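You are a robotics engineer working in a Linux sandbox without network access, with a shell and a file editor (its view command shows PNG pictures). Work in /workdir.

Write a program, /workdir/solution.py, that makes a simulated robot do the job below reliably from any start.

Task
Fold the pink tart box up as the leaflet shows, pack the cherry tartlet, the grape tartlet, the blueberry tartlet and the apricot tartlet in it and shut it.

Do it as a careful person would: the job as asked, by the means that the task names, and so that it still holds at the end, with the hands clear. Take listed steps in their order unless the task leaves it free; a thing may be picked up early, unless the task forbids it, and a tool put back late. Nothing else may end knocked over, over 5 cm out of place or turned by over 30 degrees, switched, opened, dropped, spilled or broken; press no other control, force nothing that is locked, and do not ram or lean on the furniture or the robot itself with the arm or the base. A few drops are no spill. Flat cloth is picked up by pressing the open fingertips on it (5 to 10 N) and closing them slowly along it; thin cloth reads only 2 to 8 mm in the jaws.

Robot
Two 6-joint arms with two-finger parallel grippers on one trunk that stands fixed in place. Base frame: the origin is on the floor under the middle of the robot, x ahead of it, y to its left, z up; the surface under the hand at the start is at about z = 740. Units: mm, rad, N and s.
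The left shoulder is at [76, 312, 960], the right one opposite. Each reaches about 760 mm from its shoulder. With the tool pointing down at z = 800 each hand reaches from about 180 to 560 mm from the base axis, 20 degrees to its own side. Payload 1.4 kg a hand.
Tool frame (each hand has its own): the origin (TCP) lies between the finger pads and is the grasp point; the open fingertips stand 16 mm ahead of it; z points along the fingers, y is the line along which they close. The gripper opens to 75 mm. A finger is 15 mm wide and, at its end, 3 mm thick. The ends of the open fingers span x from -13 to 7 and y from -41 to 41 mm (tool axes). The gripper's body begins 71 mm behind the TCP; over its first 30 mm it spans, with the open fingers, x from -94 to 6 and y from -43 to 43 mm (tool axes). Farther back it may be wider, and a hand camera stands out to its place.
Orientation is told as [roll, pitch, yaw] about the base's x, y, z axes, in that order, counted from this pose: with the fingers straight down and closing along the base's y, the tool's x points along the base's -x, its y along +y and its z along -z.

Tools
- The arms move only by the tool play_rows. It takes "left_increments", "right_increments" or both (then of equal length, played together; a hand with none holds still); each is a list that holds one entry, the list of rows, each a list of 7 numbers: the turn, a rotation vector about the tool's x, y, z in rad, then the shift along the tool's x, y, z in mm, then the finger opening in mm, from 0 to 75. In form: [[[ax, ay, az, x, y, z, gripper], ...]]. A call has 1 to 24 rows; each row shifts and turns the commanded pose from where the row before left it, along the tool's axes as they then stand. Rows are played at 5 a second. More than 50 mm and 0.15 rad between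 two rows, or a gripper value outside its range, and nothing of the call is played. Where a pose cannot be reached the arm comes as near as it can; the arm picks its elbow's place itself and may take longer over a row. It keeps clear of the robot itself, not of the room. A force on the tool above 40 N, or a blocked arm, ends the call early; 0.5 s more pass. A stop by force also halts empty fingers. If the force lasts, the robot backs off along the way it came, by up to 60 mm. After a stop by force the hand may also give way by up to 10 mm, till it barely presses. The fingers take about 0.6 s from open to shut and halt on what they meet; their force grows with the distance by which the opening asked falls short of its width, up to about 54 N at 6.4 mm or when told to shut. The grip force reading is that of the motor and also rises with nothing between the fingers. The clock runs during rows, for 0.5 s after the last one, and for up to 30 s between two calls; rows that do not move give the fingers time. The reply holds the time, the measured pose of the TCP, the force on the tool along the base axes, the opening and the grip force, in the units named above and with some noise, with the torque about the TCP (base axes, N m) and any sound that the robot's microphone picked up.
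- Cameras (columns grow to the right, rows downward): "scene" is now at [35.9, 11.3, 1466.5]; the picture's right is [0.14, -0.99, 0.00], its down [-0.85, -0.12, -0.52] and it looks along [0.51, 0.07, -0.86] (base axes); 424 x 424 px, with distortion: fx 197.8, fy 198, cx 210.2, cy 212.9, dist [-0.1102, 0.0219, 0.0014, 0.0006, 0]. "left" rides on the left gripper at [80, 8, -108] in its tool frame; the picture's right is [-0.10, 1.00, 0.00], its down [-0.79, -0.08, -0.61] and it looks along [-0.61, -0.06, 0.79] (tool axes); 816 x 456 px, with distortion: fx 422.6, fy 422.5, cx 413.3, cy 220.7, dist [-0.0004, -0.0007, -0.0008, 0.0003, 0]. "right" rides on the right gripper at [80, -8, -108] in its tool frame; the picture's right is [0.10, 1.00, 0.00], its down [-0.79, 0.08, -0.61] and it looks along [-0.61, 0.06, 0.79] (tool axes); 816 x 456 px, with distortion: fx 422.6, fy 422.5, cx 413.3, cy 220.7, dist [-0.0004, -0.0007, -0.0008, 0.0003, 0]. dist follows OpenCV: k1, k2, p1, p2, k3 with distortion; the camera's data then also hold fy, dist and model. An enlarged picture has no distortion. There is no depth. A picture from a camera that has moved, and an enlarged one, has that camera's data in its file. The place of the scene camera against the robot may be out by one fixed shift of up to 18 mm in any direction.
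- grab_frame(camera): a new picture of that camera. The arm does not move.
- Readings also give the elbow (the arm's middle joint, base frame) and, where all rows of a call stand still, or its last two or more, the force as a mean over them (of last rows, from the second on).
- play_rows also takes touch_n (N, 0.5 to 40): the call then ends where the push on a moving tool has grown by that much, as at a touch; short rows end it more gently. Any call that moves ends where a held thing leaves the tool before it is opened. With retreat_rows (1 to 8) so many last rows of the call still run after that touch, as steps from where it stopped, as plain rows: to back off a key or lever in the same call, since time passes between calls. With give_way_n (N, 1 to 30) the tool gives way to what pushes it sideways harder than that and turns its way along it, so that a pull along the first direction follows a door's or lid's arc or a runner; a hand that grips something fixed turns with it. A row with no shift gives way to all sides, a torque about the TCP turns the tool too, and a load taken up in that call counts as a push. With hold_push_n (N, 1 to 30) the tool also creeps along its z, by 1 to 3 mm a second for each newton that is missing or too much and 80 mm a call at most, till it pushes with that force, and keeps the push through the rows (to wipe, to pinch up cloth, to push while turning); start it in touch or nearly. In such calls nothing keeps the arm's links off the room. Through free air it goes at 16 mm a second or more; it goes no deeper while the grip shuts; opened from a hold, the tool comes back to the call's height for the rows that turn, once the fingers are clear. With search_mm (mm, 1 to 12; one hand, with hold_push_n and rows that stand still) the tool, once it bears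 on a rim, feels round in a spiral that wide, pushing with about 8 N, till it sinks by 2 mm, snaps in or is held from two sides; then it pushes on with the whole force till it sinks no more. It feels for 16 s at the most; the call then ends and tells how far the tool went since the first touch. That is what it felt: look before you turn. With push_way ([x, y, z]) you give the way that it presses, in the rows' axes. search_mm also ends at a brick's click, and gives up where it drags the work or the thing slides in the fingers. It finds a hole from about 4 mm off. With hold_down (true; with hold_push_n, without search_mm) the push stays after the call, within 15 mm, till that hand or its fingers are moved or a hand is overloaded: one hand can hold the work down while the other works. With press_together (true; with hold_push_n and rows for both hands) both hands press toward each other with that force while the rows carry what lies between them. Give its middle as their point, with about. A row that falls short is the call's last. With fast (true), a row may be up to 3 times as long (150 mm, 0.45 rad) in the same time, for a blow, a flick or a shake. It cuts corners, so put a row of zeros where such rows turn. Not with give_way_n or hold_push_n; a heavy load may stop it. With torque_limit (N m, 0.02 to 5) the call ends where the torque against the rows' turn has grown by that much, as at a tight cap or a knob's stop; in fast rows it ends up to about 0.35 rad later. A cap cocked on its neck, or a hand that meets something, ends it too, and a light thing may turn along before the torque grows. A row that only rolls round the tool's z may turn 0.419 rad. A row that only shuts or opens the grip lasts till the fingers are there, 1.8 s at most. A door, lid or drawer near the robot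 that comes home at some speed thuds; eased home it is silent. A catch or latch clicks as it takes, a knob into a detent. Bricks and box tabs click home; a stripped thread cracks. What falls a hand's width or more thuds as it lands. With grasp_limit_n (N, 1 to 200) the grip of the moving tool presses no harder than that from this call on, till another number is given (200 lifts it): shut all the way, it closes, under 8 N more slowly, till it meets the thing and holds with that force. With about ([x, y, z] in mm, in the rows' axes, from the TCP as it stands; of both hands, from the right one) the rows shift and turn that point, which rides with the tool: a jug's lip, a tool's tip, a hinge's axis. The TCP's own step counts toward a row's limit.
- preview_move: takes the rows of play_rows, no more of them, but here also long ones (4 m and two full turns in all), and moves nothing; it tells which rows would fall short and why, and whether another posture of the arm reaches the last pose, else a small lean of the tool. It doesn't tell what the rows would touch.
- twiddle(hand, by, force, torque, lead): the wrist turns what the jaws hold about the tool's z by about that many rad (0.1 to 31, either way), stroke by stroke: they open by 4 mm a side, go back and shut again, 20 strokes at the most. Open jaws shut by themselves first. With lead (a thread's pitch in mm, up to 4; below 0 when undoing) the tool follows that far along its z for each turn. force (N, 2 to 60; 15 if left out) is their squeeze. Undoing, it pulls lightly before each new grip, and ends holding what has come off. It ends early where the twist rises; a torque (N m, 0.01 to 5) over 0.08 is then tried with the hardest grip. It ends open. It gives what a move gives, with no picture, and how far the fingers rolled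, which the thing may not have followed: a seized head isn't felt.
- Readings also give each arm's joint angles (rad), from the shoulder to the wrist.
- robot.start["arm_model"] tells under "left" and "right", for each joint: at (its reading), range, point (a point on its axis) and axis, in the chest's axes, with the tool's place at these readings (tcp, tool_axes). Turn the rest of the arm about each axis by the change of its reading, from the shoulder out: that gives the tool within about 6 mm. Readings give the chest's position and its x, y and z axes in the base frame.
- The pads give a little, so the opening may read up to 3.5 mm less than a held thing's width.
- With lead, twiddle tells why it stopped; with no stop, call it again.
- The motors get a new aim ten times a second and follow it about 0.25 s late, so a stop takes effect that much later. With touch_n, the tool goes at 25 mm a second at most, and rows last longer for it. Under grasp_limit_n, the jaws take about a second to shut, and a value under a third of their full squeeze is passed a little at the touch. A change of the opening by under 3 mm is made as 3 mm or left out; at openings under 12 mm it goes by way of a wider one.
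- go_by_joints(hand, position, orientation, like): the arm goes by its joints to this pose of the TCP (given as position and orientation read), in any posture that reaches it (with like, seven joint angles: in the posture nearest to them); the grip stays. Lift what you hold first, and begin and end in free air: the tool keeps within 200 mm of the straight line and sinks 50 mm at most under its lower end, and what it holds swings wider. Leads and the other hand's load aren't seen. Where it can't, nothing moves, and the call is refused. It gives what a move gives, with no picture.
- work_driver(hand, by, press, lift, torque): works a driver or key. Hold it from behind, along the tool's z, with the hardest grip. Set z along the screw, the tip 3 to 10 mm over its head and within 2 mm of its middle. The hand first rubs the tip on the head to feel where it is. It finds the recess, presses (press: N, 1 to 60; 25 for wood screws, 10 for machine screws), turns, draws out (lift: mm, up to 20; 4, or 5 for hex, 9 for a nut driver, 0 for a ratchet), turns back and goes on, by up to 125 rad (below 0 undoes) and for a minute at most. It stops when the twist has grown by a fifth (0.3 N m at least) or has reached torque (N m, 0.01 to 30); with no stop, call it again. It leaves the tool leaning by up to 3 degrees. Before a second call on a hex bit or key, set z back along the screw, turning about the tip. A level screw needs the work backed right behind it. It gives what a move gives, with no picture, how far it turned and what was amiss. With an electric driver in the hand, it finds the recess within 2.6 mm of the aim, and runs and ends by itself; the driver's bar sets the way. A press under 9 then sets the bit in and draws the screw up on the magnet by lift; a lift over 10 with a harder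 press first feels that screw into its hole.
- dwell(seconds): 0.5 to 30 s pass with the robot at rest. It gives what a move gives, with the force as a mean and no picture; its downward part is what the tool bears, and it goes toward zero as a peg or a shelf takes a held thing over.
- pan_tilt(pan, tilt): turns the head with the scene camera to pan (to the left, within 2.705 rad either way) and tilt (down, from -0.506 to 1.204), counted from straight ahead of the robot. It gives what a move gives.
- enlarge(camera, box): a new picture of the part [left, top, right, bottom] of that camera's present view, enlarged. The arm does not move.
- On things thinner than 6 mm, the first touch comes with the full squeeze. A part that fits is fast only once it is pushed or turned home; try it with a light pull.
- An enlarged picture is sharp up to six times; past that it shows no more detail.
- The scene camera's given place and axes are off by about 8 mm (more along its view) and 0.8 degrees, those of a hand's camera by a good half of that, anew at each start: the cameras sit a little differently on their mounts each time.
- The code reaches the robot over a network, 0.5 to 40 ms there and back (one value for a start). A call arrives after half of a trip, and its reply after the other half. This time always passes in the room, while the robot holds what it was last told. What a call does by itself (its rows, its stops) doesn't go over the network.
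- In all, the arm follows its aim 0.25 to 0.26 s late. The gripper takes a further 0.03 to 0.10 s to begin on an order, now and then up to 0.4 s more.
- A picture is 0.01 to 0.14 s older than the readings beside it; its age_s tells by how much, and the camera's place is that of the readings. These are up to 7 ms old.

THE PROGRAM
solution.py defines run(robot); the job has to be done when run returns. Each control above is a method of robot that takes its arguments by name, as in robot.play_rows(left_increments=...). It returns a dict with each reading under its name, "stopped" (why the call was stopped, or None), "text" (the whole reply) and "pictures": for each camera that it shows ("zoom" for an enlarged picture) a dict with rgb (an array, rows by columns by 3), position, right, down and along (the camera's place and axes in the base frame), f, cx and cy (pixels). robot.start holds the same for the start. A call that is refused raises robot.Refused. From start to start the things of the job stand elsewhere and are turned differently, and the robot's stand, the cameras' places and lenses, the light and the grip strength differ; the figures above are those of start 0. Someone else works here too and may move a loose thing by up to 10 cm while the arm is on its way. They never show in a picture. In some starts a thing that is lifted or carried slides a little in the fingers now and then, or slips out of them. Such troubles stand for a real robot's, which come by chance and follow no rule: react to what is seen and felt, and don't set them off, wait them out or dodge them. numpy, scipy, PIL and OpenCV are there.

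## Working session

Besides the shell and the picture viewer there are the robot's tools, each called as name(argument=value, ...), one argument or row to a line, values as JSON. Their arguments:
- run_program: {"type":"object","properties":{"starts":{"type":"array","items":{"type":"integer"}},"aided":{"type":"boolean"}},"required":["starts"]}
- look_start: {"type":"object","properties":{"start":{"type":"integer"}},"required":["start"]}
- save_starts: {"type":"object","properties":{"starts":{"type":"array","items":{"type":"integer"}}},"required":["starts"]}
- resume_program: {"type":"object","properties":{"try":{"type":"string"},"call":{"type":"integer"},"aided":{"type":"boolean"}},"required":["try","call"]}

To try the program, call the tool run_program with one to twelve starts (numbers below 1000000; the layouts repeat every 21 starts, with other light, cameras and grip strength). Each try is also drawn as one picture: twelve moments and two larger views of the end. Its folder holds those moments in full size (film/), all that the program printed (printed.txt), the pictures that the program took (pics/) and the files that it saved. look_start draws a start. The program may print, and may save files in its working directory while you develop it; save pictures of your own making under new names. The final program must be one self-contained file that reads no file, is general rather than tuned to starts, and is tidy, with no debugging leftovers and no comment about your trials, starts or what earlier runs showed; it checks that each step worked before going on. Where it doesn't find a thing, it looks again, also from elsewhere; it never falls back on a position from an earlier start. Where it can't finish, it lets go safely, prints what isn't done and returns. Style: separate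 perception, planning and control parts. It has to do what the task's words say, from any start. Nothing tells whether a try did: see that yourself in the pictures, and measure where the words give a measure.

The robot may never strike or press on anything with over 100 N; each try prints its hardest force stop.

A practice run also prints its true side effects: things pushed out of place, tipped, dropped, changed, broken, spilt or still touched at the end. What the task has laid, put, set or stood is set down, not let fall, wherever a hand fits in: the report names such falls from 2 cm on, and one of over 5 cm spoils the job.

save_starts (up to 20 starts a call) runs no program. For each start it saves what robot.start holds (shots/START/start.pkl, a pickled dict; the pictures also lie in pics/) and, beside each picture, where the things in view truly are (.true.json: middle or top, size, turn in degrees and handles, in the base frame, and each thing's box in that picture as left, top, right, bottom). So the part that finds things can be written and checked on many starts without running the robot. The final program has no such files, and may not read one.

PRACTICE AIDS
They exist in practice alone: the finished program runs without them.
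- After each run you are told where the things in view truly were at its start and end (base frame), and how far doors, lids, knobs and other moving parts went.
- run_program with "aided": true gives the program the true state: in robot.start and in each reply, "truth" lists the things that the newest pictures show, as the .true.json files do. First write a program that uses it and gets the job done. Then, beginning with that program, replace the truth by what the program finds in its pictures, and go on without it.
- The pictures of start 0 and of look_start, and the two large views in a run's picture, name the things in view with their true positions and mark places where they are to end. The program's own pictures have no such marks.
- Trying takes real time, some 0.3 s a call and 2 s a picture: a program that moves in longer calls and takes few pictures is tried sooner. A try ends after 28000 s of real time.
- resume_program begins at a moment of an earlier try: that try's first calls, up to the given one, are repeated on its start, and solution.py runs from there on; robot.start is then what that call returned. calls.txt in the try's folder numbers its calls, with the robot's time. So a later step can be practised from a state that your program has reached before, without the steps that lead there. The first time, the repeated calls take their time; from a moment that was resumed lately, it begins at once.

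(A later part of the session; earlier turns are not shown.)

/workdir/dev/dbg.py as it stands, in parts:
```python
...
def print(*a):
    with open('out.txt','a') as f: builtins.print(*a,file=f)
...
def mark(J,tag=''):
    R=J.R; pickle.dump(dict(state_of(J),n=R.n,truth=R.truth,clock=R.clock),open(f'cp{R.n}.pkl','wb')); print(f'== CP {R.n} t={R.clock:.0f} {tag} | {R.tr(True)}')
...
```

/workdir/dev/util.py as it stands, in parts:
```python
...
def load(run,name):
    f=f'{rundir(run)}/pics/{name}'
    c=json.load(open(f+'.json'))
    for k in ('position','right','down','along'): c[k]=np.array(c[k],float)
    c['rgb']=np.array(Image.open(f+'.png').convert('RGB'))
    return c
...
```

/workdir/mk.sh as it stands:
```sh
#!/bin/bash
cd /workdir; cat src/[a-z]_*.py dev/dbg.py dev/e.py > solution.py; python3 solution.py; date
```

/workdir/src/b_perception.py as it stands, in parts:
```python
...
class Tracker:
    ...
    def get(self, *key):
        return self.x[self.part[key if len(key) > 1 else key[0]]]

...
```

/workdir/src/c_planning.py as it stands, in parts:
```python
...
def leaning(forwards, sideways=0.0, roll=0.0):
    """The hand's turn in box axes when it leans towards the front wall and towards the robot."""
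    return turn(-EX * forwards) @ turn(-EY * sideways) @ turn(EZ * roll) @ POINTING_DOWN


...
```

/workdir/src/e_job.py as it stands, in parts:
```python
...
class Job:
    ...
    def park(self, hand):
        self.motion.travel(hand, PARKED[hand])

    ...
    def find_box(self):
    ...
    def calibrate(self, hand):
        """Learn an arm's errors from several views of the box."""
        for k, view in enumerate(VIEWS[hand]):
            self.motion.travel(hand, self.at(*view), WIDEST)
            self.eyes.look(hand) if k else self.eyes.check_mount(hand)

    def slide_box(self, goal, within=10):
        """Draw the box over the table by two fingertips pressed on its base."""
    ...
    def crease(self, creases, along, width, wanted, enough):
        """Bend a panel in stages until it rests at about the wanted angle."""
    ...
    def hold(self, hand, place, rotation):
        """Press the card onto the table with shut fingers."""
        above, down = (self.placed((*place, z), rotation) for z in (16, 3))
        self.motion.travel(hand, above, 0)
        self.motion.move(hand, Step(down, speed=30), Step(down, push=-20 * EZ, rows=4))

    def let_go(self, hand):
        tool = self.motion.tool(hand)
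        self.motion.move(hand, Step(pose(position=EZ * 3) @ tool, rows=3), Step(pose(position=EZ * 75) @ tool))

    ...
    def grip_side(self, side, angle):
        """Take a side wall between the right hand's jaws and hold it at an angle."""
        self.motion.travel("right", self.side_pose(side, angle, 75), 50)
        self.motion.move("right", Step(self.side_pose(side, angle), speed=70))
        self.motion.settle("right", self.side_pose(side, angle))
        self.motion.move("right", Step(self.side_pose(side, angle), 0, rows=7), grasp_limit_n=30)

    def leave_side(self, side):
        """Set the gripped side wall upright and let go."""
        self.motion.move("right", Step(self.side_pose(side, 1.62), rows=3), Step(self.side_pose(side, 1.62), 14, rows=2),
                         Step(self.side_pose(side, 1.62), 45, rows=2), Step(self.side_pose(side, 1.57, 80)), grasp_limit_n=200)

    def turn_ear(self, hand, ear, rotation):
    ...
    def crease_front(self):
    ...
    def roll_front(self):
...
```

View /workdir/start0/pics/000_scene.png

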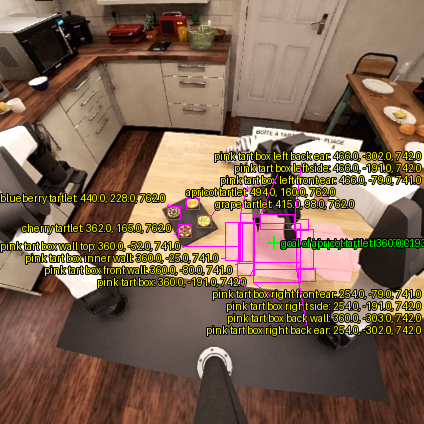

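View /workdir/runs/047_start12/film/07_367s.png

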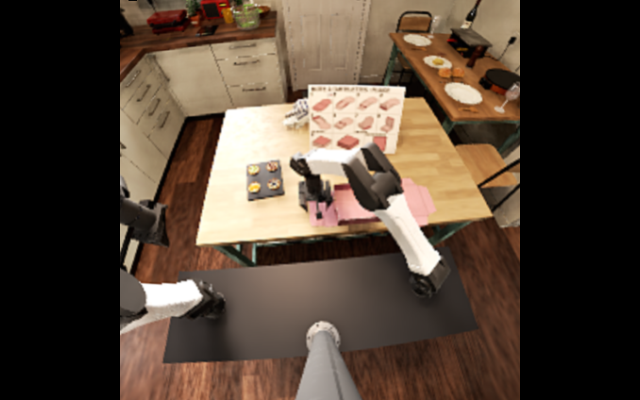

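```bash
cd /workdir && cat src/b_perception.py
```

```text
# ======================================================================================
# Perception
# ======================================================================================

class Camera:
    """A picture with its lens.  The pose's axes are right, down and along."""

    def __init__(self, picture):
        self.rgb = np.asarray(picture["rgb"])
        self.focal = vec(picture["f"], picture.get("fy") or picture["f"])
        self.centre = vec(picture["cx"], picture["cy"])
        dist = picture.get("dist")
        self.dist = np.zeros(5) if dist is None else vec(*dist)
        self.given = pose(axes(picture["along"], picture["right"]), picture["position"])
        self.pose = self.given

    def project(self, points):
        local = (points - self.pose[:3, 3]) @ self.pose[:3, :3]
        depth = np.maximum(local[..., 2], 1.0)
        x, y = local[..., 0] / depth, local[..., 1] / depth
        k1, k2, p1, p2, k3 = self.dist
        r2 = np.minimum(x * x + y * y, 4.0)
        gain = 1 + r2 * (k1 + r2 * (k2 + r2 * k3))
        bent = np.stack([x * gain + 2 * p1 * x * y + p2 * (r2 + 2 * x * x),
                         y * gain + p1 * (r2 + 2 * y * y) + 2 * p2 * x * y], -1)
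        return bent * self.focal + self.centre

    def slopes(self, points):
        """Pixels per mm of each point's motion along x, y and z."""
        at = self.project(points)
        return np.stack([self.project(points + 0.1 * axis) - at for axis in np.eye(3)], -1) / 0.1

    def shows(self, pixels, border=3):
        height, width = self.rgb.shape[:2]
        return ((pixels > border) & (pixels < vec(width, height) - 1 - border)).all(-1)


def sample(image, pixels, order=1):
    return map_coordinates(image, [pixels[..., 1], pixels[..., 0]], order=order, mode="nearest")


def image_normals(slopes, tangents, outward):
    along = unit(np.einsum("nij,nj->ni", slopes, tangents))
    normals = along[:, ::-1] * [1, -1]
    return normals * np.sign((normals * np.einsum("nij,nj->ni", slopes, outward)).sum(1))[:, None]


def find_drops(image, pixels, normals, reach, blocked=None):
    """Along each normal, within its reach: where the image falls most steeply, and by how much."""
    steps = np.arange(-np.ceil(reach.max()) - 1.5, np.ceil(reach.max()) + 1.6, 0.5)
    lines = pixels[:, None] + normals[:, None] * steps[:, None]
    beside = 1.5 * normals[:, None, ::-1] * [1, -1]
    profile = (sample(image, lines - beside) + sample(image, lines) + sample(image, lines + beside)) / 3
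    drops, steps = profile[:, :-4] - profile[:, 4:], steps[2:-2]
    if blocked is not None:
        drops = drops * (1 - sample(blocked, lines[:, 2:-2], 0))
    favour = np.clip(1 - 0.5 * (steps / (reach[:, None] + 0.5)) ** 2, 0, 1) * (np.abs(steps) <= reach[:, None])
    best = np.clip((drops * favour).argmax(1), 1, len(steps) - 2)
    before, peak, after = (drops[np.arange(len(best)), best + k] for k in (-1, 0, 1))
    shift = np.clip(0.5 * (before - after) / np.minimum(before - 2 * peak + after, -1e-6), -1, 1)
    return steps[best] + 0.5 * shift, np.where(peak >= np.maximum(before, after), peak, 0.0)


def points_along(a, b, spacing, inset=1.5):
    length = np.linalg.norm(b - a)
    count = int((length - 2 * inset) / spacing + 0.6)
    shares = (inset + (np.arange(count) + 0.5) / max(count, 1) * (length - 2 * inset)) / length
    return a + shares[:, None] * (b - a)


def make_edge_points():
    """Points on the blank's cut edges and creases: place, direction, outward normal, panel, edge, kind."""
    rows = []

    def add(name, a, b, outward, crease):
        for point in points_along(a, b, 5.0):
            rows.append((*point, CARD / 2, *unit(b - a), 0, *outward, 0, list(PANELS).index(name), add.edge, crease))
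        add.edge += 1

    add.edge = 0
    for panel in PANELS.values():
        for a, b in panel.cuts:
            normal = unit(b - a)[::-1] * [1, -1]
            add(panel.name, a, b, normal * np.sign(normal @ (a - panel.middle)), 0)
        if panel.parent:
            a, b = (vec(*p, 0) - panel.pivot for p in panel.outline[[0, -1]])
            a, b = (panel.pivot[:2] + panel.axis[:2] * (p @ panel.axis) for p in (a, b))
            normal = panel.axis[1::-1] * [1, -1]
            add(panel.name, a, b, normal * np.sign(normal @ (a - panel.middle)), 1)
    for slot in SLOTS:
        for a, b in zip(slot, slot[1:]):
            add("base", a, b, unit(slot[:4].mean(0) - (a + b) / 2), 0)
    rows = np.array(rows)
    return rows[:, :3], rows[:, 3:6], rows[:, 6:9], rows[:, 9].astype(int), rows[:, 10].astype(int), rows[:, 11] > 0


EDGE_AT, EDGE_ALONG, EDGE_OUT, EDGE_PANEL, EDGE_ID, EDGE_IS_CREASE = make_edge_points()
MOVED_BY = np.array([[hinge in lineage(name) for hinge in HINGES] for name in PANELS])
PARENT_OF = np.array([list(PANELS).index(panel.parent or "base") for panel in PANELS.values()])


def moved_by(creases):
    """Which panels these creases move."""
    return MOVED_BY[:, [HINGES.index(crease) for crease in creases]].any(1)


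def panels_hit(poses, eye, points):
    """For each panel and sight line: how far behind the point the line meets the panel (nan: not at all)."""
    behind = np.full((len(PANELS), len(points)), np.nan)
    for i, (name, panel) in enumerate(PANELS.items()):
        rotation, origin = poses[name][:3, :3], poses[name][:3, 3]
        start, ends = (eye - origin) @ rotation, (points - origin) @ rotation
        ways = unit(ends - start)
        travel = (CARD / 2 - start[2]) / np.where(np.abs(ways[:, 2]) < 1e-6, 1e-6, ways[:, 2])
        hit = (panel.outside(start + ways * travel[:, None]) < 0) & (travel > 0)
        behind[i, hit] = (travel - np.linalg.norm(ends - start, axis=1))[hit]
    return behind


def visible_edges(poses, eye):
    """The box's edge points that an eye sees with card on their inner side and something else outside."""
    placed = np.array(list(poses.values()))
    rotations = placed[EDGE_PANEL, :3, :3]
    points = np.einsum("nij,nj->ni", rotations, EDGE_AT) + placed[EDGE_PANEL, :3, 3]
    along, outward = (np.einsum("nij,nj->ni", rotations, v) for v in (EDGE_ALONG, EDGE_OUT))
    view = unit(eye - points)
    facing = (rotations[:, :, 2] * view).sum(1)
    cut_shows = ((outward * view).sum(1) > 0.15) & ~EDGE_IS_CREASE
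    across = unit(cross(along, view))
    across *= np.sign((across * outward).sum(1))[:, None]
    parent_inward = np.einsum("nij,nj->ni", placed[PARENT_OF[EDGE_PANEL], :3, :3], EDGE_OUT)
    on_skyline = (parent_inward * across).sum(1) < 0.05
    points = points + CARD / 2 * np.where(EDGE_IS_CREASE[:, None], across, np.sign(facing)[:, None] * rotations[:, :, 2])
    own = np.arange(len(PANELS))[:, None] == EDGE_PANEL
    before = np.where(own, np.nan, panels_hit(poses, eye, points - 1.5 * across))
    beyond = np.where(own, np.nan, panels_hit(poses, eye, points + 2.0 * across))
    hidden = (before < -2.5).any(0) | (beyond < -2.5).any(0)
    against_card = (beyond > -2.5).any(0)
    usable = (np.abs(facing) > 0.2) & ~hidden & (cut_shows | ~against_card) & (on_skyline | ~EDGE_IS_CREASE)
    return np.flatnonzero(usable), points[usable], along[usable], across[usable]


def finger_edges(opening):
    """Points, directions and outward normals of the fingers' outline as their own camera sees it."""
    pieces = [((6.5, 2.36, 13.3), (6.5, 6.37, -9.3), 8, EY), ((6.5, 6.97, -12.3), (6.5, 23.56, -52), 10, EY),
              ((6.5, 0.9, 14.26), (6.5, 2.1, 14.26), 3, EZ)]
    if opening > 50:
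        pieces += [((-8.68, 0, 12.26), (-19.25, 0, 0.1), 5, -EY), ((-20.25, 0, -1.9), (-42.23, 0, -35), 8, -EY)]
    rows = [np.r_[(point + EY * opening / 2) * side, np.subtract(b, a) * side, outward * side]
            for side in (vec(1, 1, 1), vec(1, -1, 1)) for a, b, count, outward in pieces
            for point in np.linspace(a, b, count)]
    return np.split(np.array(rows), 3, axis=1)


def card_brightness(rgb):
    """An image in which the pink card is brighter than the table, its own cut edges and the robot."""
    rgb = rgb.astype(np.float32)
    return cv2.GaussianBlur(rgb[..., 2] - 0.45 * rgb[..., 1], (0, 0), 0.8)


def robot_shapes(tool, joints, opening):
    """Convex pieces that enclose one arm, as (corners, padding)."""
    def block(xs, ys, zs):
        return apply(tool, [(x, y, z) for x in xs for y in ys for z in zs])

    shapes = [(block((-94, 6), (-48, 48), (-101, -60)), 3), (apply(tool, [(-44, 0, -95), (-44, 0, -175)]), 35),
              (apply(tool, [(-20, 0, -125), (80, 0, -120)]), 14), (apply(tool, [(80, 0, -110)]), 24),
              (joints[4:6], 50), (joints[3:5], 55), (joints[2:4], 50), (joints[1:3], 55)]
    for s in (1, -1):
        finger = [(7, 0, 15), (-8, 0, 15), (7, 3, 15), (-8, 3, 15), (7, 0, -62), (7, 27, -62), (-70, 0, -62), (-70, 27, -62)]
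        shapes.append((apply(tool, (finger + EY * opening / 2) * [1, s, 1]), 2))
    return shapes


def paint_shapes(camera, shapes):
    mask = np.zeros(camera.rgb.shape[:2], np.uint8)
    for corners, padding in shapes:
        cloud = (corners[:, None] + padding * np.vstack([np.eye(3), -np.eye(3), unit(np.indices((2, 2, 2)).reshape(3, -1).T - 0.5)])).reshape(-1, 3)
        depth = (cloud - camera.pose[:3, 3]) @ camera.pose[:3, 2]
        if (depth > 15).sum() >= 3:
            pixels = np.clip(camera.project(cloud[depth > 15]), -8000, 8000).astype(np.int32)
            cv2.fillConvexPoly(mask, cv2.convexHull(pixels), 1)
    return mask


def top_view(camera, corner, size, scale, height=TABLE):
    """The picture laid onto a level plane: rows run along x from the corner, columns along y."""
    grid = np.indices((size[0] // scale, size[1] // scale)).transpose(1, 2, 0) * scale + corner
    pixels = camera.project(np.dstack([grid, np.full(grid.shape[:2], height)])).astype(np.float32)
    return cv2.remap(camera.rgb, pixels[..., 0], pixels[..., 1], cv2.INTER_LINEAR).astype(np.float32)


def find_blank(camera):
    """Place and turn of the flat blank on the table, and how well a pink patch there has its shape (up to 1)."""
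    corner, scale, half = vec(-250, -1000), 4, 95
    view = top_view(camera, corner, (1300, 2000), scale)
    pinkness = np.log(view + 8) @ np.float32([1, -2, 1])
    masks = [(pinkness > level).astype(np.float32) for level in (0.0, 0.07, 0.15)]
    found = []
    for yaw in np.radians(np.arange(-180, 180, 4)):
        shape = np.zeros((2 * half + 1, 2 * half + 1), np.float32)
        for panel in PANELS.values():
            cv2.fillPoly(shape, [np.round(panel.outline @ turn(EZ * yaw)[:2, :2].T / scale + half).astype(np.int32)[:, ::-1]], 1)
        ring = cv2.dilate(shape, np.ones((13, 13))) - shape
        for mask in masks:
            _, score, _, (column, row) = cv2.minMaxLoc(cv2.matchTemplate(mask, shape / shape.sum() - ring / ring.sum(), cv2.TM_CCORR))
            found.append((score, *(corner + scale * (vec(row, column) + half)), yaw))
    score, *place = max(found)
    return place, score


WOBBLE = vec(0.0015, 0.0015, 0.002, 0.003, 0.003, 0.003)
WOBBLE_REACH = 0.8


class Tracker:
    """Kalman filter over the arms' and cameras' errors and the box's place and crease angles."""

    def __init__(self, chains):
        self.chains = chains
        spreads = {"head": [12] * 3 + [0.012] * 3, "box": [20, 20, 0.1, 0.0005, 0.0005, 0.05], "creases": [0.002] * len(HINGES)}
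        for hand in HANDS:
            spreads.update({(hand, "joints"): [0.03] * 6, (hand, "wobble"): WOBBLE,
                            (hand, "base"): [8, 8, 5, 0.015, 0.015, 0.002], (hand, "mount"): [4] * 3 + [0.007] * 3})
        ends = np.cumsum([len(spread) for spread in spreads.values()])
        self.part = {key: np.arange(end - len(spread), end) for (key, spread), end in zip(spreads.items(), ends)}
        self.cov = np.diag(np.concatenate(list(spreads.values())) ** 2)
        self.x = np.zeros(len(self.cov))
        self.x[self.part["box"][2]] = TABLE
        self.seen_at = {hand: np.zeros(6) for hand in HANDS}

    def get(self, *key):
        return self.x[self.part[key if len(key) > 1 else key[0]]]

    # ---- what is believed ----

    def box(self):
        values = self.get("box")
        return pose(turn(EZ * values[5]) @ turn([*values[3:5], 0]), values[:3])

    def angles(self):
        return dict(zip(HINGES, self.get("creases")))

    def panels(self):
        return fold(self.box(), self.angles())

    def arm_errors(self, hand, q):
        """The arm's true base pose, and what to add to its joint readings near posture q."""
        base = self.get(hand, "base")
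        lasting = np.exp(-np.linalg.norm(q - self.seen_at[hand]) / WOBBLE_REACH)
        return (pose(position=base[:3]) @ turn_about(self.chains[hand].points[0], base[3:]),
                self.get(hand, "joints") + lasting * self.get(hand, "wobble"))

    def links(self, hand, q):
        base, offsets = self.arm_errors(hand, q)
        tool, points, directions = self.chains[hand].links(q + offsets)
        return base @ tool, apply(base, points), directions @ base[:3, :3].T

    def solve(self, hand, goal, near):
        """Joint readings at which the tool truly stands at a pose, and the miss."""
        base, offsets = self.arm_errors(hand, near)
        q, miss = self.chains[hand].solve(np.linalg.inv(base) @ goal, near + offsets)
        return q - self.arm_errors(hand, q - offsets)[1], miss

    def mount(self, hand):
        s = 1 if hand == "left" else -1
        error = self.get(hand, "mount")
        return pose(turn(error[3:]) @ axes((-0.609, -0.06 * s, 0.791), (-0.097 * s, 0.995, 0)), vec(80, 8 * s, -108) + error[:3])

    def place(self, camera, source, q=None):
        """Set a camera's pose to the believed one; return the filter's entries that move it, and their twists."""
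        if source == "head":
            error = self.get("head")
            camera.pose = pose(position=error[:3]) @ turn_about(camera.given[:3, 3], error[3:]) @ camera.given
            return self.part["head"], rigid_twists(camera.pose[:3, 3])
        tool, points, directions = self.links(source, q)
        camera.pose = tool @ self.mount(source)
        joints = hinge_twist(points, directions)
        return (np.concatenate([self.part[source, key] for key in ("joints", "wobble", "base", "mount")]),
                np.vstack([joints, joints, rigid_twists(points[0]), rigid_twists(camera.pose[:3, 3], tool[:3, :3])]))

    # ---- what has been done ----

    def reset(self, index, value, spread):
        self.x[index] = value
        self.cov[index, :] = self.cov[:, index] = 0
        self.cov[index, index] = np.square(spread)

    def expect(self, crease, angle, spread):
        self.reset(self.part["creases"][HINGES.index(crease)], angle, spread)

    def box_may_move(self, shift, twist, by=(0, 0, 0)):
        index = self.part["box"][[0, 1, 5]]
        self.x[index] += by
        self.cov[index, index] += np.square([shift, shift, twist])

    def arm_moved(self, hand, q):
        lasting = np.exp(-np.linalg.norm(q - self.seen_at[hand]) / WOBBLE_REACH) * 0.9
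        index = self.part[hand, "wobble"]
        self.x[index] *= lasting
        self.cov[index, :] *= lasting
        self.cov[:, index] *= lasting
        self.cov[index, index] += (1 - lasting ** 2) * WOBBLE ** 2
        self.seen_at[hand] = q.copy()

    # ---- what is seen ----

    def update(self, measure, reaches):
        """Iterated, robust update.  measure(reach, cov) gives rows of (jacobian, miss, spread, weight)."""
        prior, information = self.x.copy(), np.linalg.inv(self.cov)
        total = information
        for reach in reaches:
            jacobian, miss, spread, weight = measure(reach)
            step = np.zeros_like(prior)
            for scale in (max(1.0, reach / 2), max(1.0, reach / 4), max(1.0, reach / 8)):
                left = (miss - jacobian @ step) / spread
                weights = weight / (spread * scale) ** 2 / (1 + (left / (1.5 * scale)) ** 2) ** 2
                total = information + jacobian.T @ (jacobian * weights[:, None])
                step = np.linalg.solve(total, jacobian.T @ (weights * miss) - information @ (self.x - prior))
            self.x = self.x + step
        self.cov = np.linalg.inv(total)
        self.cov = (self.cov + self.cov.T) / 2
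        return np.abs(miss - jacobian @ step) < 2.5 * spread

    def see_fingers(self, camera, hand, opening):
        """Find how the hand's camera sits from the outline of its own fingers."""
        darkness = -cv2.GaussianBlur(camera.rgb.astype(np.float32).mean(2), (0, 0), 0.7)
        points, along, outward = finger_edges(opening)

        def measure(reach):
            camera.pose = self.mount(hand)
            slopes = camera.slopes(points)
            normals = image_normals(slopes, along, outward)
            miss, drop = find_drops(darkness, camera.project(points), normals, np.full(len(points), reach))
            pull = np.einsum("ni,nij->nj", normals, slopes)
            jacobian = np.zeros((len(points), len(self.x)))
            jacobian[:, self.part[hand, "mount"]] = -np.hstack([pull, cross(points, pull)]) @ rigid_twists(camera.pose[:3, 3]).T
            return jacobian, miss, np.full(len(points), 0.5), 0.5 * (drop > 15)

        return self.update(measure, (35, 25, 15, 8, 4, 2, 2)).mean()

    def edges_in_view(self, camera, poses, blocked, panels):
        """Of the chosen panels' edge points that the camera sees: index, place, pixel, normal, slopes and depth."""
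        index, points, along, outward = visible_edges(poses, camera.pose[:3, 3])
        pixels = camera.project(points)
        depth = (points - camera.pose[:3, 3]) @ camera.pose[:3, 2]
        keep = panels[EDGE_PANEL[index]] & camera.shows(pixels) & (depth > 30) & (sample(blocked, pixels, 0) == 0)
        slopes = camera.slopes(points[keep])
        return index[keep], points[keep], pixels[keep], image_normals(slopes, along[keep], outward[keep]), slopes, depth[keep]

    def choose(self, camera, blocked, candidates):
        """Of several settings of some creases, the one whose edges the picture bears out best, and how well."""
        image, scores = card_brightness(camera.rgb), []
        for candidate in candidates:
            poses = fold(self.box(), {**self.angles(), **candidate})
            index, _, pixels, normals, _, depth = self.edges_in_view(camera, poses, blocked, moved_by(candidate))
            drop = find_drops(image, pixels, normals, 0.8 + 0.7 * camera.focal[0] / depth, blocked)[1] if len(index) else depth
            scores.append((np.minimum(drop / 14, 1) - 0.4).sum())
        self.last_scores = np.array(scores)
        best = np.convolve(scores, [0.25, 0.5, 0.25], "same").argmax()
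        return candidates[best], scores[best]

    def see_box(self, camera, source, q, blocked, ignore=()):
        """Fit the box's edges in a picture.  Returns the share and number of the edge points in view that fit."""
        image = card_brightness(camera.rgb)
        doubt = self.cov.copy()
        last = {}

        def measure(reach):
            entries, twists = self.place(camera, source, q)
            poses = self.panels()
            index, points, pixels, normals, slopes, depth = self.edges_in_view(camera, poses, blocked, ~moved_by(ignore))
            jacobian = np.zeros((len(index), len(self.x)))
            if len(index) == 0:
                last.update(index=index, found=np.zeros(0, bool), pixels=pixels, normals=pixels, miss=depth)
                return jacobian, depth, depth, depth
            pull = np.einsum("ni,nij->nj", normals, slopes)
            lines = np.hstack([pull, cross(points, pull)])
            creases = np.array([hinge_twist(apply(poses[name], PANELS[name].pivot), poses[name][:3, :3] @ PANELS[name].axis)
                                for name in HINGES])
            jacobian[:, entries] = -lines @ twists.T
            jacobian[:, self.part["box"]] = lines @ rigid_twists(poses["base"][:3, 3]).T
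            jacobian[:, self.part["creases"]] = lines @ creases.T * MOVED_BY[EDGE_PANEL[index]]
            spread = np.hypot(0.4, np.where(EDGE_IS_CREASE[index], 0.6, 0.25) * camera.focal[0] / depth)
            unsure = np.sqrt(np.einsum("ni,ij,nj->n", jacobian, doubt, jacobian))
            miss, drop = find_drops(image, pixels, normals, np.minimum(3 * unsure + 3 * spread, reach + spread), blocked)
            found = drop > 6
            crowd = np.bincount(EDGE_ID[index], found)[EDGE_ID[index]]
            last.update(index=index, found=found, pixels=pixels, normals=normals, miss=miss)
            return jacobian, miss, spread, found / (1 + crowd / 4)

        fits = self.update(measure, (70, 45, 30, 20, 12, 7, 4, 2, 2)) & last["found"]
        self.place(camera, source, q)
        self.last_fit = dict(last, fits=fits)
        return fits.sum() / max(len(fits), 1), fits.sum()


class Eyes:
    """Takes the pictures and keeps the tracker up to date with them."""

    def __init__(self, robot, arms, tracker):
        self.robot, self.arms, self.tracker = robot, arms, tracker
        self.wide = None

    def turn_head(self, point):
        self.robot.pan_tilt(pan=float(np.arctan2(point[1], point[0])), tilt=1.05)

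    def wide_view(self):
        self.wide = Camera(self.robot.grab_frame(camera="scene")["pictures"]["scene"])
        self.tracker.place(self.wide, "head")
        return self.wide

    def see_blank(self):
        """Find the flat blank anew.  Returns whether it was found."""
        place, score = find_blank(self.wide_view())
        if score < 0.45:
            return False
        self.tracker.reset(self.tracker.part["box"][[0, 1, 5]], place, [15, 15, 0.05])
        self.look_from_head((0, -70, 0), 300)
        return self.look_from_head((0, 20, 0))[0] > 0.5

    def zoom(self, point, radius):
        """The head's enlarged view of what lies within a radius of a point."""
        half = max(36, radius * self.wide.focal[0] / ((point - self.wide.pose[:3, 3]) @ self.wide.pose[:3, 2]))
        middle = np.clip(self.wide.project(point), half, len(self.wide.rgb) - 1 - half)
        box = [int(v) for v in (*(middle - half), *(middle + half))]
        camera = Camera(self.robot.enlarge(camera="scene", box=box)["pictures"]["zoom"])
        self.tracker.place(camera, "head")
        return camera

    def hand_view(self, hand):
        camera = Camera(self.robot.grab_frame(camera=hand)["pictures"][hand])
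        self.tracker.arm_moved(hand, self.arms[hand].q)
        self.tracker.place(camera, hand, self.arms[hand].q)
        return camera

    def robot_mask(self, camera, source):
        shapes = []
        for hand, arm in self.arms.items():
            own = robot_shapes(*self.tracker.links(hand, arm.q)[:2], arm.opening)
            shapes += own if hand != source else own[:1] + own[-2:]
        return paint_shapes(camera, shapes)

    def fit(self, camera, source, candidates=()):
        """Update the box from a picture.  Candidates are possible settings of creases whose angles are open."""
        tracker, q = self.tracker, None if source == "head" else self.arms[source].q
        blocked = self.robot_mask(camera, source)
        if candidates:
            doubt = tracker.cov.copy()
            tracker.see_box(camera, source, q, blocked, ignore=candidates[0])
            tracker.cov = doubt
            for crease, angle in tracker.choose(camera, blocked, candidates)[0].items():
                tracker.expect(crease, angle, 0.04)
        return tracker.see_box(camera, source, q, blocked)

    def look(self, hand, candidates=()):
        return self.fit(self.hand_view(hand), hand, candidates)

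    def look_from_head(self, point=(0, 0, 0), radius=190, candidates=()):
        return self.fit(self.zoom(apply(self.tracker.box(), point), radius), "head", candidates)

    def check_mount(self, hand):
        camera = self.hand_view(hand)
        self.tracker.see_fingers(camera, hand, self.arms[hand].opening)
        self.tracker.place(camera, hand, self.arms[hand].q)
        return self.fit(camera, hand)
```

```bash
cd /workdir && cat > dev/e.py <<'EOF'
def prep(J):
    J.find_box(); J.calibrate('right')
    if type(J.R.r).__name__=='Fake': J.tracker.x[J.tracker.part['box'][:2]]=[400,-195]
    J.slide_box((403,-195)); J.park('right'); J.calibrate('left')
def sides(J):
    J.hold('left',(0,168),leaning(0.5))
    for s in ('near','far'): J.crease([s+' side'],0,48.8,1.63,1.28)
    J.let_go('left')
def inner(J):
    J.R.verbose=True
    J.park('left'); J.crease(['rim','inner'],-16,54.3,1,0.26)
def ears(J):
    J.R.verbose=False
    for s,rot in (('near',leaning(0.5,0,-0.6)),('far',leaning(0.55,0.35))):
        J.grip_side(s+' side',1.5); J.turn_ear('left',s+' front ear',lambda a: rot); J.leave_side(s+' side')
def pre(J):
    J.R.verbose=True; J.crease_front()
def roll(J):
    J.R.verbose=True; J.roll_front()
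STAGES=[prep,sides,inner,ears,pre,roll]
def exp(J,n):
    for k in range(getattr(J,'stage',0),len(STAGES)):
        STAGES[k](J); J.stage=k+1; mark(J,STAGES[k].__name__)
EOF
./mk.sh; cat dev/brief.py; cat dev/dry.py
```

```text
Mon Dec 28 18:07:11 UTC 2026
"""one line per stroke: python3 dev/brief.py RUN"""
import sys,re,glob
for d in sorted(glob.glob(f'/workdir/runs/{sys.argv[1]}*')):
    print('#####',d.split('/')[-1]); line=''
    for l in open(d+'/out.txt'):
        l=l.rstrip()
        if l.startswith('#'):
            w=l.split(); g=re.findall(r' g(\d+/\d+)',l); line+=f" {w[1]}[{g[-1] if g else ''}]"+l.split('|')[1].rstrip()
        elif l.startswith('  look'):
            w=l.split(); sus=float(w[2])<0.6
            if 'score' in l or sus or '=' in l: line+=f" -> {w[0][4:]} "+' '.join(w[5:] if not sus else w[2:]).replace('score','s'); print(line); line=''
        else:
            if line: print(line); line=''
            print(l[:170])
"""Kinematic dry run of solution.py: python3 dev/dry.py START"""
import sys,os,json,pickle,runpy,numpy as np
from scipy.spatial.transform import Rotation
def truth_of(n):
    t=json.load(open(f'/workdir/shots/{n}/pics/000_scene.true.json'))
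    return t if isinstance(t,list) else [v for v in t.values() if isinstance(v,list)][0]
class Fake:
    class Refused(Exception): pass
    dry=True
    def __init__(s,n,G):
        s.G=G; s.start=pickle.load(open(f'/workdir/shots/{n}/start.pkl','rb')); s.start['truth']=truth_of(n); s.start['truth']+=[dict(name=v,now=0.) for v in ('pink tart box '+x for x in G['TN'].values()) if v not in [t['name'] for t in s.start['truth']]]
        s.ch={h:G['Chain'](s.start,h) for h in G['HANDS']}; s.q={h:c.zero.copy() for h,c in s.ch.items()}
        s.cmd={h:s.ch[h].forward(s.q[h]) for h in s.q}; s.op={h:75. for h in s.q}; s.t=0
    def reply(s):
        r=dict(s.start); r['clock']=s.t
        for h in s.q:
            T=s.ch[h].forward(s.q[h]); r[h+'_position']=T[:3,3].tolist(); r[h+'_orientation']=Rotation.from_matrix(T[:3,:3]@s.G['POINTING_DOWN']).as_euler('xyz').tolist()
            r[h+'_joint angles']=np.insert(s.q[h],2,0).tolist(); r[h+'_opening']=s.op[h]
        r['pictures']=dict(r['pictures'],zoom=r['pictures']['scene']); r['stopped']=None
        return r
    def play_rows(s,**k):
        for h in s.q:
            rows=k.get(h+'_increments')
            if rows:
                assert 1<=len(rows[0])<=24
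                for row in rows[0]:
                    assert np.linalg.norm(row[:3])<=0.15 and np.linalg.norm(row[3:6])<=50 and 0<=row[6]<=75,row
                    s.cmd[h]=s.cmd[h]@s.G['pose'](s.G['turn'](row[:3]),row[3:6]); s.q[h]=s.ch[h].solve(s.cmd[h],s.q[h])[0]; s.op[h]=max(row[6],40*(k.get("grasp_limit_n")==20))
                n=len(rows[0])
        s.t+=0.5+0.2*n
        return s.reply()
    def go_by_joints(s,hand,position,orientation,like):
        s.q[hand]=np.delete(like,2); s.cmd[hand]=s.ch[hand].forward(s.q[hand]); s.t+=3; return s.reply()
    def __getattr__(s,n): return lambda **k: s.reply()
if __name__=='__main__':
    os.makedirs('/workdir/tmp/dry',exist_ok=True); os.chdir('/workdir/tmp/dry')
    G=runpy.run_path('/workdir/solution.py')
    for n in sys.argv[1:]:
        if os.path.exists('out.txt'): os.remove('out.txt')
        F=Fake(int(n),G); b=[t for t in F.start['truth'] if t['name']=='pink tart box'][0]['centre']; G['run'].__globals__['find_blank']=lambda c:([b[0],b[1],0],1)
        try: G['run'](F); print(n,'ok',round(F.t),'s')
        except G['Failed'] as e:
            import traceback; print(n,'FAILED',e,[f.lineno for f in traceback.extract_tb(e.__traceback__)], traceback.extract_tb(e.__traceback__)[2].line[:150])
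```

resume_program(
  try="046_start12",
  call=158,
  aided=true,
)

```text
start 12: the program ran to its end; ended at 444 s after 116 calls; force stops 0; side effects: tart box is still touched; tart box front is still touched; tart box inner is still touched; picture: runs/048_start12/film.png
truly, at the start (base frame, mm): pink tart box middle [510.0, -142.0, 742.0], turned 180.0 degrees; cherry tartlet middle [628.0, 162.0, 762.0], turned 96.0 degrees; pink tart box inside top [510.0, -143.0, 743.0], turned 180.0 degrees; grape tartlet middle [619.0, 248.0, 762.0], turned 119.0 degrees; blueberry tartlet middle [528.0, 151.0, 762.0], turned 142.0 degrees; apricot tartlet middle [519.0, 237.0, 762.0], turned 165.0 degrees; pink tart box right side middle [404.0, -141.0, 742.0], turned to -0.0 degrees (shut 90.0, open 0.0); pink tart box right front ear middle [404.0, -29.0, 741.0], turned to 0.0 degrees (shut 90.0, open 0.0); pink tart box right back ear middle [404.0, -252.0, 742.0], turned to -0.0 degrees (shut 90.0, open 0.0); pink tart box front wall middle [510.0, -30.0, 741.0], turned to 0.0 degrees (shut 90.0, open 0.0); pink tart box wall top middle [510.0, -2.0, 741.0], turned to -0.0 degrees (shut 90.0, open 0.0); pink tart box inner wall middle [510.0, 25.0, 741.0], turned to -0.0 degrees (shut 90.0, open 0.0); pink tart box back wall middle [510.0, -253.0, 742.0], turned to -0.0 degrees (shut 90.0, open 0.0); pink tart box right lid wing middle [414.0, -362.0, 741.0], turned to 0.0 degrees (shut 90.0, open 0.0); pink tart box left side middle [616.0, -142.0, 742.0], turned to -0.0 degrees (shut 90.0, open 0.0); pink tart box left front ear middle [616.0, -29.0, 741.0], turned to 0.0 degrees (shut 90.0, open 0.0)
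truly, at the end (base frame, mm): pink tart box middle [400.0, -194.0, 741.0], turned -178.0 degrees; cherry tartlet middle [628.0, 162.0, 762.0], turned 96.0 degrees; pink tart box inside top [400.0, -196.0, 743.0], turned -178.0 degrees; grape tartlet middle [619.0, 248.0, 762.0], turned 119.0 degrees; apricot tartlet middle [519.0, 237.0, 762.0], turned 165.0 degrees; pink tart box wall top middle [396.0, -112.0, 791.0], turned to 88.4 degrees (shut 90.0, open 0.0); pink tart box inner wall middle [397.0, -123.0, 768.0], turned to 71.8 degrees (shut 90.0, open 0.0); pink tart box front wall middle [396.0, -108.0, 766.0], turned to 90.6 degrees (shut 90.0, open 0.0); pink tart box back wall middle [404.0, -305.0, 741.0], turned to 0.0 degrees (shut 90.0, open 0.0); pink tart box left side middle [481.0, -191.0, 766.0], turned to 90.2 degrees (shut 90.0, open 0.0); pink tart box right side middle [318.0, -198.0, 766.0], turned to 90.0 degrees (shut 90.0, open 0.0); pink tart box left back ear middle [492.0, -300.0, 766.0], turned to -13.8 degrees (shut 90.0, open 0.0); pink tart box right back ear middle [315.0, -308.0, 766.0], turned to -17.1 degrees (shut 90.0, open 0.0); pink tart box lid middle [409.0, -411.0, 742.0], turned to -0.0 degrees (shut 90.0, open 0.0); pink tart box left lid wing middle [505.0, -410.0, 742.0], turned to 0.0 degrees (shut 90.0, open 0.0); pink tart box right lid wing middle [313.0, -419.0, 742.0], turned to 0.0 degrees (shut 90.0, open 0.0)
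truly, parts that move: pink tart box right side turns from 90 (shut) to 0 (open) degrees: -0 at the start, -0 to 94.4 on the way, 90 at the end; pink tart box right front ear turns from 90 (shut) to 0 (open) degrees: 0 at the start, -43.3 to 150.9 on the way, 91.9 at the end; pink tart box right back ear turns from 90 (shut) to 0 (open) degrees: -0 at the start, -43.4 to -0 on the way, -17.1 at the end; pink tart box front wall turns from 90 (shut) to 0 (open) degrees: 0 at the start, -1 to 90.6 on the way, 90.6 at the end; pink tart box wall top turns from 90 (shut) to 0 (open) degrees: -0 at the start, -0.2 to 98.3 on the way, 88.4 at the end; pink tart box inner wall turns from 90 (shut) to 0 (open) degrees: -0 at the start, -0.1 to 71.8 on the way, 71.8 at the end; pink tart box back wall turns from 90 (shut) to 0 (open) degrees: -0 at the start, -0.1 to -0 on the way, 0 at the end; pink tart box right lid wing turns from 90 (shut) to 0 (open) degrees: 0 at the start, 0 to 0.1 on the way, 0 at the end
```

```bash
cd /workdir && cut -c1-150 runs/048_start12/out.txt | tail -80
```

```text
#174 lift r[-14 119 3][-14 194 2] e[2 0 -1] F[1 3 20] g75/0 | front=-0 
#175 lift r[-12 122 5][-14 165 40] e[3 -1 -1] F[2 1 16] g55/4 | (401,-188,1)y2 rim=33 inner=30 
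#176 leave r[-14 125 72][-14 200 72] e[2 1 2] F[-3 -3 0] g75/0 | (401,-189,2)y2 rim=12 inner=10 
  look#178 r 0.52 48 err(4,-3,-0) rim=12/12 inner=10/10 score
== CP 178 t=314 inner | (401,-189,2)y2 NS=94 FS=81 NFE=-43 FFE=-27 NBE=-43 FBE=-29 rim=12 inner=10 
#185 grip_side r[-83 -45 15] e[-0 -0 -1] F[-2 1 0] g2/49 | (401,-188,2)y2 NS=87 NBE=-5 
  look#187 l 0.50 76 err(4,-3,-0) 
#189 turn_ear l[-126 99 22] e[1 -0 -1] F[1 -3 0] g0/42 | (401,-188,2)y2 NFE=-35 
#190 turn_ear l[-126 111 23] e[-2 -0 -0] F[2 -5 -3] g0/42 | NFE=-22 
#191 turn_ear l[-116 122 26] e[-2 -1 2] F[2 -4 -1] g0/43 | (402,-188,2)y2 NFE=-7 
#192 turn_ear l[-95 131 28] e[0 0 3] F[-2 2 3] g0/42 | NFE=15 
#193 turn_ear l[-77 132 25] e[-2 3 -1] F[-5 3 3] g0/42 | NFE=33 
#194 turn_ear l[-61 122 26] e[-3 1 -1] F[-5 3 2] g0/42 | NFE=53 
#195 turn_ear l[-47 109 26] e[-1 2 -2] F[-5 4 1] g0/43 | NFE=72 
#196 turn_ear l[-39 91 26] e[1 3 -2] F[-5 6 2] g0/42 | NFE=90 
#197 turn_ear l[-41 71 28] e[1 -1 1] F[-5 6 2] g0/42 | NFE=114 
#198 turn_ear l[-48 59 28] e[1 1 1] F[-4 6 1] g0/43 | NFE=130 
#199 turn_ear l[-58 50 27] e[1 1 0] F[-5 7 2] g0/42 | NFE=150 
#201 turn_ear l[-40 104 78] e[4 -2 0] F[-0 -1 -1] g0/42 | NFE=86 
  look#203 l 0.47 71 err(3,-4,-0) NFE=87/86 score
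#204 leave_side r[-55 -46 86][-100 -46 84] e[4 -1 4] F[-1 0 -2] g45/0 | (404,-190,2)y2 NS=91 NBE=-17 
#211 grip_side r[82 -46 15] e[-1 -1 -1] F[-4 -1 3] g3/44 | (403,-188,2)y1 FS=85 FBE=-5 
  look#213 l 0.00 0 err(2,-4,1) 
#215 turn_ear l[121 115 10] e[-1 5 -12] F[7 -3 -3] g0/42 | FFE=-12 
#216 turn_ear l[110 120 30] e[4 -3 7] F[6 -2 -1] g0/42 | (402,-188,1)y1 FFE=-8 
#217 turn_ear l[94 123 31] e[5 -4 6] F[7 -3 -2] g0/42 | (402,-188,2)y1 FFE=10 
#218 turn_ear l[76 125 29] e[2 -0 2] F[6 -3 -2] g0/42 | (402,-188,1)y1 FFE=28 
#219 turn_ear l[60 119 28] e[1 1 1] F[5 -3 -3] g0/42 | (402,-189,1)y2 FFE=45 
#220 turn_ear l[48 109 27] e[-0 2 -1] F[-3 4 1] g0/42 | (402,-189,2)y2 FFE=62 
#221 turn_ear l[42 97 30] e[-1 2 1] F[-4 5 2] g0/43 | FFE=79 
#222 turn_ear l[40 80 29] e[-1 -1 -0] F[-4 4 2] g0/42 | FFE=100 
#223 turn_ear l[43 71 29] e[-0 1 0] F[-4 6 2] g0/42 | FFE=114 
#224 turn_ear l[48 58 30] e[-0 -2 2] F[-6 6 2] g0/42 | FFE=134 
#225 turn_ear l[53 52 27] e[-1 0 -1] F[-6 5 1] g0/43 | (402,-189,1)y2 FFE=147 
#227 turn_ear l[48 99 80] e[4 -1 1] F[-1 -0 -2] g0/42 | FFE=84 
  look#229 l 0.00 0 err(3,-4,-0) FFE=84/84 score
#230 leave_side r[62 -46 84][107 -46 85] e[3 -1 3] F[1 -1 -1] g45/0 | (400,-188,2)y2 FS=90 FBE=-14 
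== CP 230 t=387 ears | (400,-188,2)y2 NS=91 FS=90 NFE=86 FFE=84 FBE=-14 rim=12 inner=10 
#232 hold r[0 -35 3] e[0 -0 -0] F[-0 -1 23] g0/38 | (400,-188,1)y2 
  look#234 l 0.42 44 err(6,-4,-1) 
#235 crease_front l[4 204 3] e[4 1 1] F[-3 1 3] g0/42 | 
#236 crease_front l[6 206 2] e[6 2 -0] F[-5 1 4] g0/42 | 
#237 crease_front l[5 188 3] e[5 3 0] F[-4 5 5] g0/42 | 
#238 crease_front l[5 175 3] e[5 8 0] F[-5 8 5] g0/42 | rim=14 inner=12 
#239 crease_front l[6 153 3] e[6 4 0] F[-3 16 12] g0/42 | front=6 rim=23 inner=19 
#240 crease_front l[5 143 4] e[5 13 1] F[-5 18 11] g0/42 | front=-0 rim=32 inner=29 
#241 crease_front l[-12 82 33] e[-12 -10 -8] F[2 11 4] g0/42 | (400,-194,1)y2 NS=90 FS=86 NFE=92 FFE=92 front=91 rim=14 inner=12 
#242 crease_front l[-10 84 42] e[-10 -8 0] F[3 4 -2] g0/43 | 
#243 crease_front l[-4 85 50] e[-4 -7 9] F[1 2 -2] g0/42 | NFE=90 FFE=90 
#244 crease_front l[5 89 47] e[5 -3 6] F[-2 3 0] g0/42 | NFE=89 FFE=89 front=86 
#245 crease_front l[2 92 42] e[2 0 1] F[1 2 0] g0/42 | front=80 
#247 crease_front l[7 178 95] e[7 -2 5] F[0 -2 -2] g0/42 | NFE=86 FFE=84 front=47 
#248 let_go r[3 -44 79] e[3 -3 1] F[-0 1 -2] g0/39 | (400,-194,2)y3 
  look#249 l 0.60 59 err(5,-4,-1) front=48/47 score
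== CP 249 t=416 pre | (400,-194,2)y3 NS=90 FS=86 NFE=86 FFE=84 NBE=-17 FBE=-14 front=47 rim=14 inner=12 
#251 hold r[1 -37 3] e[1 -2 -0] F[1 -0 23] g0/38 | (400,-194,1)y3 
  look#253 l 0.60 38 err(5,-4,-1) 
#254 roll_front l[-1 163 72][-1 179 41] e[-1 3 -2] F[-3 2 2] g35/0 | 
#255 roll_front l[1 162 72][0 179 42] e[1 2 -1] F[-4 1 3] g35/0 | 
#256 roll_front l[2 134 77][3 150 46] e[3 -1 4] F[-3 3 3] g35/0 | front=51 
#257 roll_front l[0 116 81][0 133 50] e[0 -1 -1] F[-5 2 2] g35/0 | NFE=88 FFE=86 front=63 
#258 roll_front l[-0 99 83][-0 115 52] e[-0 -0 -1] F[-4 3 2] g35/0 | FFE=88 front=75 rim=16 
#259 roll_front l[2 84 87][2 101 56] e[2 -2 3] F[-4 3 3] g35/0 | NFE=89 FFE=89 front=83 rim=17 inner=14 
#260 roll_front l[2 72 87][3 97 47] e[2 -2 4] F[-4 4 4] g47/0 | front=87 rim=21 inner=17 
#261 roll_front l[2 65 78][2 96 38] e[2 1 0] F[-5 4 5] g50/1 | NFE=90 FFE=91 front=90 rim=26 inner=21 
#262 roll_front l[2 58 71][1 95 32] e[2 2 -2] F[-4 5 5] g54/1 | rim=37 inner=28 
#263 roll_front l[2 55 59][1 94 28] e[1 2 -6] F[2 1 1] g50/1 | FFE=93 rim=58 inner=29 
#264 roll_front l[3 56 61][2 95 30] e[2 3 -4] F[3 -2 1] g50/2 | rim=57 inner=26 
#265 roll_front l[1 54 58][0 97 32] e[1 4 -2] F[1 0 1] g50/1 | rim=64 
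#266 roll_front l[1 54 54][1 95 37] e[1 4 1] F[-3 5 5] g45/1 | rim=68 
#267 roll_front l[-1 51 48][-2 90 36] e[-2 -0 0] F[-3 5 4] g40/1 | FS=88 FFE=94 rim=79 inner=27 
#268 roll_front l[-2 53 43][-1 89 37] e[-2 0 2] F[-4 7 5] g37/1 | FS=89 rim=86 
#269 roll_front l[-1 55 39][-1 89 36] e[-1 0 3] F[-4 7 5] g34/1 | FFE=93 rim=93 
#270 roll_front l[-1 59 37][-1 89 36] e[-1 0 7] F[-5 8 6] g30/2 | FS=90 FFE=92 rim=98 inner=29 
#271 roll_front l[-1 65 36][-1 89 36] e[-1 2 10] F[-5 10 8] g25/3 | FFE=91 inner=39 
#272 roll_front l[0 65 29][0 90 29] e[0 2 3] F[-1 1 10] g25/4 | inner=48 
#274 press_again r[1 -36 3] e[1 -1 -0] F[-2 -1 21] g0/39 | (400,-194,1)y2 NFE=92 FFE=92 rim=88 inner=72 
#274 roll_front l[1 70 28][0 89 28] e[-0 -1 -1] F[-2 2 4] g18/39 | 
FAILED a move was cut short (stopped in row 1 (left hand): the held thing left the tool; the commanded pose is now the measured one) ['exp:1565', 'rol
END 274 443.5 (400,-194,1)y2 NS=90 FS=90 NFE=92 FFE=92 NBE=-17 FBE=-14 front=91 rim=88 inner=72 
```

```bash
cd /workdir && python3 - <<'EOF'
import pickle,numpy as np
L=pickle.load(open('runs/048_start12/log.pkl','rb'))
for n,k,r in L[-4:]:
    print(n,{a:(b if 'incr' not in a else [round(x[6]) for x in b[0]]) for a,b in k.items()})
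    print('  ',{a:b for a,b in r.items() if a in('clock','left_opening','left_grip_force','stopped','left_contact_force') or a not in L[0][2]})
    print('  ',[(t['name'][14:],t['now']) for t in r.get('truth',[]) if 'now' in t and t['name'][14:] in('wall top','inner wall','front wall')])
EOF
ls runs/048_start12/film runs/048_start12/pics | tail -22 | tr '\n' ' '
```

```text
play_rows {'left_increments': [27]}
   {'stopped': None, 'clock': 440.3, 'left_contact_force': [-5.2, 9.7, 7.9], 'left_opening': 24.8, 'left_grip_force': 2.9}
   [('wall top', 98.3), ('inner wall', 39.1), ('front wall', 90.5)]
play_rows {'left_increments': [27]}
   {'stopped': None, 'clock': 441.1, 'left_contact_force': [-1.2, 1.4, 10.4], 'left_opening': 25.1, 'left_grip_force': 4.0}
   [('wall top', 98.3), ('inner wall', 48.1), ('front wall', 90.5)]
play_rows {'left_increments': [21]}
   {'stopped': 'stopped in row 1 (left hand): the held thing left the tool; the commanded pose is now the measured one', 'clock': 442.4, 'left_contact_force': [-1.2, 2.9, 2.7], 'left_opening': 18.5, 'left_grip_force': 41.5, 'stopped in row 1 (left hand)': 'the held thing left the tool; the commanded pose is now the measured one'}
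   [('wall top', 90.7), ('inner wall', 68.4), ('front wall', 90.6)]
play_rows {'right_increments': [0, 0, 0]}
   {'stopped': None, 'clock': 443.5, 'left_contact_force': [-1.6, 2.3, 4.1], 'left_opening': 18.2, 'left_grip_force': 39.0, "right joints allow a turn about the tool's z of": [2.269, -0.873]}
   [('wall top', 88.3), ('inner wall', 71.8), ('front wall', 90.6)]
196_right.json 196_right.png 203_right.json 203_right.png 210_right.json 210_right.png 215_right.json 215_right.png 225_left.json 225_left.png 242_left.json 242_left.png 253_left.json 253_left.png 270_left.json 270_left.png 276_left.json 276_left.png 291_left.json 291_left.png 296_left.json 296_left.png 
```

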